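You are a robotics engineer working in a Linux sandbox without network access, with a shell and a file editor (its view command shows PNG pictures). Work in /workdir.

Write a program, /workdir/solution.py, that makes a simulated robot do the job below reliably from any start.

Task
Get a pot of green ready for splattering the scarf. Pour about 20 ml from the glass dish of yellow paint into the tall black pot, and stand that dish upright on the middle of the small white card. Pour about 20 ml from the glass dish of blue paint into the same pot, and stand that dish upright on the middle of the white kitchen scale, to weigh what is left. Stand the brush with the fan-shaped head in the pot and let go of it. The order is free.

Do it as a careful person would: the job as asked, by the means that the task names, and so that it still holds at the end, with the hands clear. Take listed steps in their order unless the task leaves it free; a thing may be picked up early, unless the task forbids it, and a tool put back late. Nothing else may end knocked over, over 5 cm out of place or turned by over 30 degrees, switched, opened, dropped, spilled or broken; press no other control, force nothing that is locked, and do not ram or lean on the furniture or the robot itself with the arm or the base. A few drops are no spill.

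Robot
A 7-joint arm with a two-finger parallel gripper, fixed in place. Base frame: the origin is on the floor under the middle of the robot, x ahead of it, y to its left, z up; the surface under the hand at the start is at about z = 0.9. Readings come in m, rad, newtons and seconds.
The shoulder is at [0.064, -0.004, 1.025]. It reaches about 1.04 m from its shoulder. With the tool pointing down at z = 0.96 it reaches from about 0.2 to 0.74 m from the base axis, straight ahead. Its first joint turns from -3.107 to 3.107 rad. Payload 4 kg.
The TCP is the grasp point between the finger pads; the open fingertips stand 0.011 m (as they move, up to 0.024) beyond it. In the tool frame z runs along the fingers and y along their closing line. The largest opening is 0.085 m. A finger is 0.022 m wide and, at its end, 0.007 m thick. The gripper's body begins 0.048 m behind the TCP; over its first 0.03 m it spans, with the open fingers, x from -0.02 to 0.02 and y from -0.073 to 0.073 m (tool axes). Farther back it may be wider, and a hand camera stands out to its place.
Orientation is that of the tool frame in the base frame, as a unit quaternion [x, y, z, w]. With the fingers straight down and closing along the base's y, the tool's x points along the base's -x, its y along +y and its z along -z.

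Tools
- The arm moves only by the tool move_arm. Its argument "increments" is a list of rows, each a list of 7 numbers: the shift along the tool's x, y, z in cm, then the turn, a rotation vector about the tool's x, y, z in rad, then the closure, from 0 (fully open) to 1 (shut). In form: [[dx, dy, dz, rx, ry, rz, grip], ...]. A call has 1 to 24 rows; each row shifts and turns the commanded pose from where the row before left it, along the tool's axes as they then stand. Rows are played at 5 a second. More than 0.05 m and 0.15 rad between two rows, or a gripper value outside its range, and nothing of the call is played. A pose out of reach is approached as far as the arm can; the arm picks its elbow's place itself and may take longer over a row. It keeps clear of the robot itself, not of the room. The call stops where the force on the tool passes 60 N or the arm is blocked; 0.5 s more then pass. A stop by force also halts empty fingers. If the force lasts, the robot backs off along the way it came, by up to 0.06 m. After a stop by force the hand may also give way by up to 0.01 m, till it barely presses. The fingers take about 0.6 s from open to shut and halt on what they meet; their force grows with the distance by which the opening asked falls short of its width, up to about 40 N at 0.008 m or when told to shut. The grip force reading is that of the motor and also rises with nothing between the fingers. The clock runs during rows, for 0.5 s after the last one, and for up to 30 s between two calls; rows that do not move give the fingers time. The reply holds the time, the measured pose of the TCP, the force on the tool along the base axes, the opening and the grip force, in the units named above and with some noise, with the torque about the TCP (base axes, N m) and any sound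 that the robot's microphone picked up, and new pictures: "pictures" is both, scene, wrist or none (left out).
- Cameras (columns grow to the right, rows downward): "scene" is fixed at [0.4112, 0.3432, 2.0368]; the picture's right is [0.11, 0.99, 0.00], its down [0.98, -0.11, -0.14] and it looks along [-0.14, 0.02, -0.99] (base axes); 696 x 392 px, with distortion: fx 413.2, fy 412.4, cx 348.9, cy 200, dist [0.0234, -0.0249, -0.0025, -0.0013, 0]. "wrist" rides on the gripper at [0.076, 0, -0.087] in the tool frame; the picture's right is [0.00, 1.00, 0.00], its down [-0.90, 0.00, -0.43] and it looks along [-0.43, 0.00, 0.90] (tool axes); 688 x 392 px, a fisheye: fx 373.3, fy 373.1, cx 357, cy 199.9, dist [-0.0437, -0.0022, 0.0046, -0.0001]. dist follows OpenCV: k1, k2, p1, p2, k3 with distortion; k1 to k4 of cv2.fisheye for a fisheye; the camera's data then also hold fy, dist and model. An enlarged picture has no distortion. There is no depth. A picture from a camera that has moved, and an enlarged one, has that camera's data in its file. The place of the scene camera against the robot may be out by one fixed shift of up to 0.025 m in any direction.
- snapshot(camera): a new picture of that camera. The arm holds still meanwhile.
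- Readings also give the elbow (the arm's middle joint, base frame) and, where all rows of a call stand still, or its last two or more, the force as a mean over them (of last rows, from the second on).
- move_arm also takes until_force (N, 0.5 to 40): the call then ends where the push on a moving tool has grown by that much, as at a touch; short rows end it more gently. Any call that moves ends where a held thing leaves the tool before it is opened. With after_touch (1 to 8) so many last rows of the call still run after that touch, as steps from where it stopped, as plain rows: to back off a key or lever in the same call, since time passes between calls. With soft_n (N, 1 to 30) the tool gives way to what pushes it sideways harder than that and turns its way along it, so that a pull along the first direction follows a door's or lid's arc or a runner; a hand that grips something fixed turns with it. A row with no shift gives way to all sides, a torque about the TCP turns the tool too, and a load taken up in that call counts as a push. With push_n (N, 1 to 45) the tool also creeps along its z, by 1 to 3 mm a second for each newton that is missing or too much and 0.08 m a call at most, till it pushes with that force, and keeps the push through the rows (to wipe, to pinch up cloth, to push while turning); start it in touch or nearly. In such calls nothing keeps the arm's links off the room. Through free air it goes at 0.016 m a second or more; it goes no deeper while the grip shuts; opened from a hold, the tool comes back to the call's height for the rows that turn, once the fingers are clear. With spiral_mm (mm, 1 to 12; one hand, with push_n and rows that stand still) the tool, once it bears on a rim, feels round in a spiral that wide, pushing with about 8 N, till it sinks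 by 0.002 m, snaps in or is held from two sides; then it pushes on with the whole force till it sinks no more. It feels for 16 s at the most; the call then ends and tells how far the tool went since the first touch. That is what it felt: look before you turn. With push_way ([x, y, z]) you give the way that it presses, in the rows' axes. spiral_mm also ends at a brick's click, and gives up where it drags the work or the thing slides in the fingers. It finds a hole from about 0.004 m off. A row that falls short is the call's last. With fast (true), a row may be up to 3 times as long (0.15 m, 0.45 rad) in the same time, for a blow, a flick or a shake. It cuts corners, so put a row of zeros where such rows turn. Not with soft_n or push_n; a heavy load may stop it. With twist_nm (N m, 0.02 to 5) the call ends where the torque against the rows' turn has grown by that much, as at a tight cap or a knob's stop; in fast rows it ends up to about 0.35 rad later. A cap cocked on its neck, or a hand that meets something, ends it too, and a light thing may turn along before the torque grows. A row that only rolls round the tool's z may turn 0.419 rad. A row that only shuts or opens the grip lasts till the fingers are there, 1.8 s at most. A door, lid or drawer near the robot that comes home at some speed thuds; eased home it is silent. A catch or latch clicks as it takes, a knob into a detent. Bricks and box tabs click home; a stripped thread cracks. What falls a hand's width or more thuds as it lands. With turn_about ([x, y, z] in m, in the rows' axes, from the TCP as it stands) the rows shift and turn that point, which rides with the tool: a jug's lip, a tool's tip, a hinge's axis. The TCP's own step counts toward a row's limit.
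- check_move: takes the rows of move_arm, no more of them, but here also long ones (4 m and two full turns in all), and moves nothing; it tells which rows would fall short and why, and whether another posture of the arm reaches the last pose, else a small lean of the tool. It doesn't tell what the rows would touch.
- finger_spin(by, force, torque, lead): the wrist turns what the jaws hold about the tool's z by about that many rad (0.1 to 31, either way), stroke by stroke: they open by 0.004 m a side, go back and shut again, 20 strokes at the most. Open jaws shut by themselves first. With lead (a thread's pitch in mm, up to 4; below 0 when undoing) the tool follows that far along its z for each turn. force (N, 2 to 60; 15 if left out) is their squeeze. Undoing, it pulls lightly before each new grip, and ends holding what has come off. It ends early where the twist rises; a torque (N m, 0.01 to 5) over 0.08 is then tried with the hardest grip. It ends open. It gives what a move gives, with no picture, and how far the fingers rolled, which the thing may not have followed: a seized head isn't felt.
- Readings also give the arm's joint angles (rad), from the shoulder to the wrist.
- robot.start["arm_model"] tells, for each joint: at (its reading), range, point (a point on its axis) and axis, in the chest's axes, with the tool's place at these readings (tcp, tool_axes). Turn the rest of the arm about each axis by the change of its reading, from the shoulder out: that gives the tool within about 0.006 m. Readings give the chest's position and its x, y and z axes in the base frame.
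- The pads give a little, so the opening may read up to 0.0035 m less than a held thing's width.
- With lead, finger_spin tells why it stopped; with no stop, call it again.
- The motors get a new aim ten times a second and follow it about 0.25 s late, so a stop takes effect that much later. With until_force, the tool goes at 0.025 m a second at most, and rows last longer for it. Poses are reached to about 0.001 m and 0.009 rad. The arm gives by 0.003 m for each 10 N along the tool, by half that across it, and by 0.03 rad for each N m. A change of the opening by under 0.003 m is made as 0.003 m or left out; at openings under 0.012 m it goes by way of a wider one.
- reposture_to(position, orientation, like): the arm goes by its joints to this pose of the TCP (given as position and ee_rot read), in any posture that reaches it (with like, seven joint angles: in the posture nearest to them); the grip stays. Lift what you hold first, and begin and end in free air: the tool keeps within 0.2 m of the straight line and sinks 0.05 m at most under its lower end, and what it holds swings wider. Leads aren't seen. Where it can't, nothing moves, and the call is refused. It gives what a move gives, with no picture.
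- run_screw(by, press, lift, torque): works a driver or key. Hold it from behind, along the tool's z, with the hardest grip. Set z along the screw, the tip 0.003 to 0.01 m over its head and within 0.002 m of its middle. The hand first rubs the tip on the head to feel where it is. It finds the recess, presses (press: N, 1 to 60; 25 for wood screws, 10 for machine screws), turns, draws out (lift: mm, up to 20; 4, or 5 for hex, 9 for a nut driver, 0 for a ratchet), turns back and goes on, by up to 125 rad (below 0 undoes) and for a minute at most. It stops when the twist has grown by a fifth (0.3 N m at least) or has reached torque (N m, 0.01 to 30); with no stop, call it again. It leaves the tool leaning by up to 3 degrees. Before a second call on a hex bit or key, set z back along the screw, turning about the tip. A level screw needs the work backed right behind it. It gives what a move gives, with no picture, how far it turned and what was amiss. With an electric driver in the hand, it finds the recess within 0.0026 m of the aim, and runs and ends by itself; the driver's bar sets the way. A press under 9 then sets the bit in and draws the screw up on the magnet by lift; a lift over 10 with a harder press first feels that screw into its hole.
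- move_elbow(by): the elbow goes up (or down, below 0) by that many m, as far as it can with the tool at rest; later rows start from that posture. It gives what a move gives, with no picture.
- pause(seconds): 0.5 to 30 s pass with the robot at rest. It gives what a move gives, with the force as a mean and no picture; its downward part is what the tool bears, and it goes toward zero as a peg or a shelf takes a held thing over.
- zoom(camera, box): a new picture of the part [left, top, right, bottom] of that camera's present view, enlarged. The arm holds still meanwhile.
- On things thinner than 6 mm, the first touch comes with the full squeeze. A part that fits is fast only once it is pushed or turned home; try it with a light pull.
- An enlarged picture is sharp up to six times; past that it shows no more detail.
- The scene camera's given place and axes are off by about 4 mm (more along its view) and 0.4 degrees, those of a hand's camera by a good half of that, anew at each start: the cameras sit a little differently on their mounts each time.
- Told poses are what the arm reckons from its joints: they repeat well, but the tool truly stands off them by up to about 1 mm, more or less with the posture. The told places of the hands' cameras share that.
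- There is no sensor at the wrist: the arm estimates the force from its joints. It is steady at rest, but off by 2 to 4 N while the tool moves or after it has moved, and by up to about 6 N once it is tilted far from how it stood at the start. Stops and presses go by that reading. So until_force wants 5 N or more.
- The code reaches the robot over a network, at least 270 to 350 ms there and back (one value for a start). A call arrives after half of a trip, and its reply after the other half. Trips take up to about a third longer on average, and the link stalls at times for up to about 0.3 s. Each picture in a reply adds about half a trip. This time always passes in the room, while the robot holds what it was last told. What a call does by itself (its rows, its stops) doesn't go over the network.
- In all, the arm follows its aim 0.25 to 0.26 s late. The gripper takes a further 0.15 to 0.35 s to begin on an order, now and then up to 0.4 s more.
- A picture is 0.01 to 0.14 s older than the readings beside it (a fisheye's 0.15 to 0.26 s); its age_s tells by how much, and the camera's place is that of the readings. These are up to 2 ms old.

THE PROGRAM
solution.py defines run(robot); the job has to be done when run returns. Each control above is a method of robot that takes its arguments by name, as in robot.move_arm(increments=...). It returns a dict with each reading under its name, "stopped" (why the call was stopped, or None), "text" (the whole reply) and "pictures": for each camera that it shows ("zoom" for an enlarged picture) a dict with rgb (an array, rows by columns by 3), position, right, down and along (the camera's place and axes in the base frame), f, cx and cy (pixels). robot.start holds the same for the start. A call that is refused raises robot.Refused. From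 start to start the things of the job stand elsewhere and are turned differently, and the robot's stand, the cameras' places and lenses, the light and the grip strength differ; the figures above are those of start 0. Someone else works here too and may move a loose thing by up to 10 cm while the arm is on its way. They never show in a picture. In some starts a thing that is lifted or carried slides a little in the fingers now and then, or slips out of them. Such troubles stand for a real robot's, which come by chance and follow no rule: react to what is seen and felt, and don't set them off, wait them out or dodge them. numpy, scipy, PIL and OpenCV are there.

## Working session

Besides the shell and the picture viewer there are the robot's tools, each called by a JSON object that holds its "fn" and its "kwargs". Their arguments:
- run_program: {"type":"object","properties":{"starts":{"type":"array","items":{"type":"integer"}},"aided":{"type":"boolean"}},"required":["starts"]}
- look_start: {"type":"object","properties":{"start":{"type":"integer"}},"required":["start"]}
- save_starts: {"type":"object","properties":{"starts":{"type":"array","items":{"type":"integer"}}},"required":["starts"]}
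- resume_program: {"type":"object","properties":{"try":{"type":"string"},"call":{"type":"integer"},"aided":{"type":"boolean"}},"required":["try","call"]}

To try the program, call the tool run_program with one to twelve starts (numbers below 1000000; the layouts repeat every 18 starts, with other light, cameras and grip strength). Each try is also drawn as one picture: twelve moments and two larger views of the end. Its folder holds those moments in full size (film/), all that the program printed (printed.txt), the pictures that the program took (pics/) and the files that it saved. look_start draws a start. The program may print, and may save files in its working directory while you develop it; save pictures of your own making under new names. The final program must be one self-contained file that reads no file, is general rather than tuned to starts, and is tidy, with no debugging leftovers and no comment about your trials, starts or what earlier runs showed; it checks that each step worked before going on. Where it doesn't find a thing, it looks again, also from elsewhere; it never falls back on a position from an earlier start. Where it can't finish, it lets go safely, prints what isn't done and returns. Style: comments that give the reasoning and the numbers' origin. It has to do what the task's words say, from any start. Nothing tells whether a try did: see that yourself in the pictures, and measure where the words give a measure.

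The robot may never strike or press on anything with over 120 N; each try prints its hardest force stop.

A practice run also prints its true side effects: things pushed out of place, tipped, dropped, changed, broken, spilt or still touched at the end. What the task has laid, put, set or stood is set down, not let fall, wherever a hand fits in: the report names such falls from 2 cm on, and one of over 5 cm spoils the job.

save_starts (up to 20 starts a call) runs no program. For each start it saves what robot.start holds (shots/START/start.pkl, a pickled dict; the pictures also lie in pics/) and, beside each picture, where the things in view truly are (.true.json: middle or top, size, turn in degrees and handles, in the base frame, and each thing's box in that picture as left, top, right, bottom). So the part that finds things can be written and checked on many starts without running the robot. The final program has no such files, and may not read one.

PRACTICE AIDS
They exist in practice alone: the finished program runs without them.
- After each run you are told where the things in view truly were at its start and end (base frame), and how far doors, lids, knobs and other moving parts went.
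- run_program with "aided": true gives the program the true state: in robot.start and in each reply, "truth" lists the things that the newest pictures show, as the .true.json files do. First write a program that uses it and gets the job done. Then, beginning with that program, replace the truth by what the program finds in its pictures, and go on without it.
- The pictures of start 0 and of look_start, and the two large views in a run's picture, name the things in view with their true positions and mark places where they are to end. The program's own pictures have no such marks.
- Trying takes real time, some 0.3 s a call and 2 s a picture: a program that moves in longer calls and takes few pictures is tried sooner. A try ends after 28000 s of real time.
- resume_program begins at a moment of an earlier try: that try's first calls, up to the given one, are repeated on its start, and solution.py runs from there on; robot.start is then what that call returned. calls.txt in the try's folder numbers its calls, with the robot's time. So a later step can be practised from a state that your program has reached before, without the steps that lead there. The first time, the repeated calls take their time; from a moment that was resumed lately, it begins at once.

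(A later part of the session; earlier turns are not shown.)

View /workdir/a1.png

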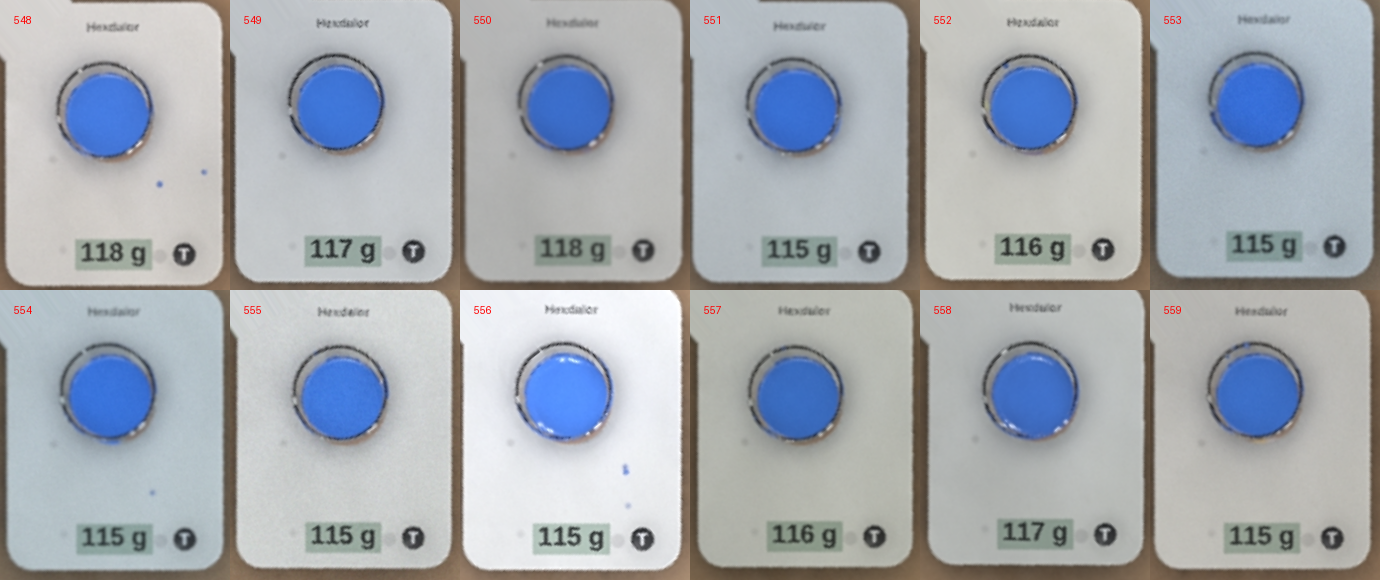

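View /workdir/a2.png

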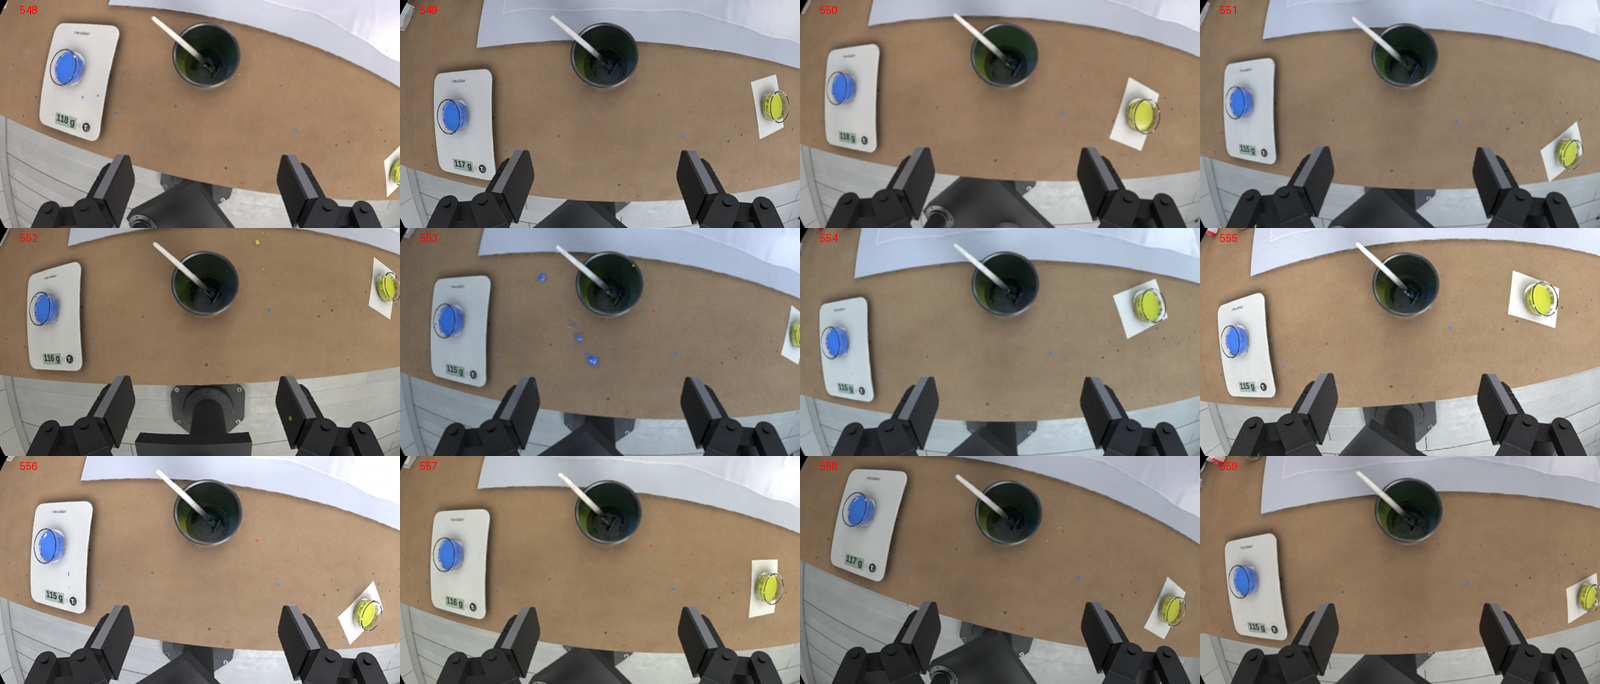

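View /workdir/m.png

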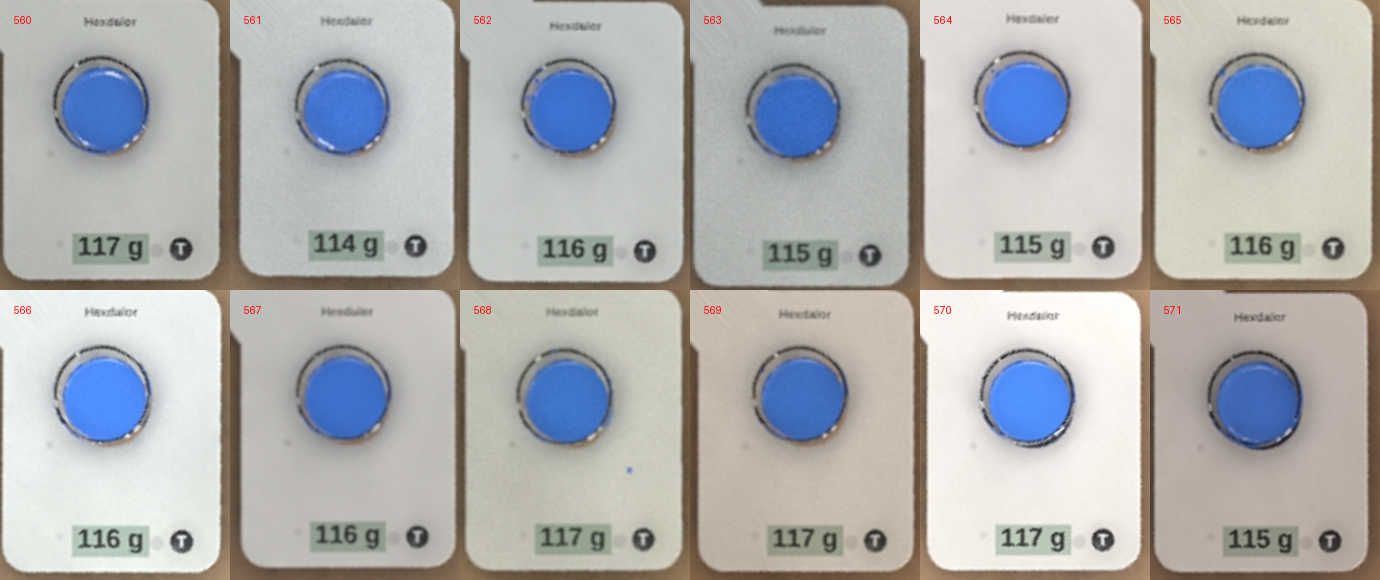

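View /workdir/m2.png

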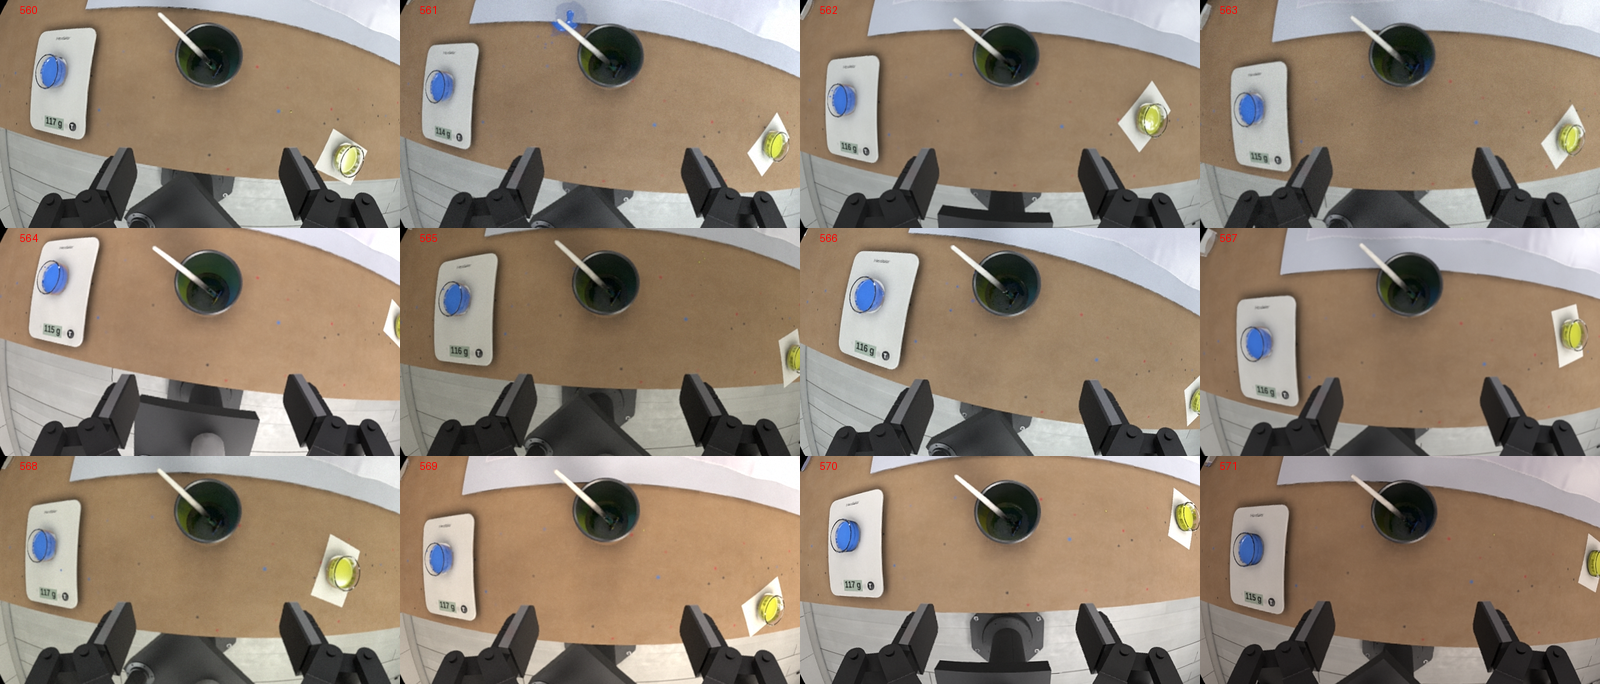

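```bash
cd /workdir && md5sum solution.py dev/final_v6.py && wc -l solution.py && python3 -c "import ast;ast.parse(open('solution.py').read());print('parses')" && echo '--- file access / truth / debug leftovers:' && (grep -nE "open\(|truth|imwrite|imread|pickle|np\.load|np\.save|DEBUG|\.json" solution.py || echo none) && echo '--- imports:' && grep -nE "^(import|from) " solution.py && echo '--- comments about trials:' && (grep -niE "#.*(trial|start [0-9]|earlier run|practice|tried|tries)" solution.py || echo none)
```

```text
c762ef73be6837bf2885fd810d97d378  solution.py
c762ef73be6837bf2885fd810d97d378  dev/final_v6.py
1298 solution.py
parses
--- file access / truth / debug leftovers:
none
--- imports:
12:from functools import partial
14:import cv2
15:import numpy as np
16:from scipy import ndimage
17:from scipy.optimize import least_squares
18:from scipy.spatial.transform import Rotation
--- comments about trials:
none
```

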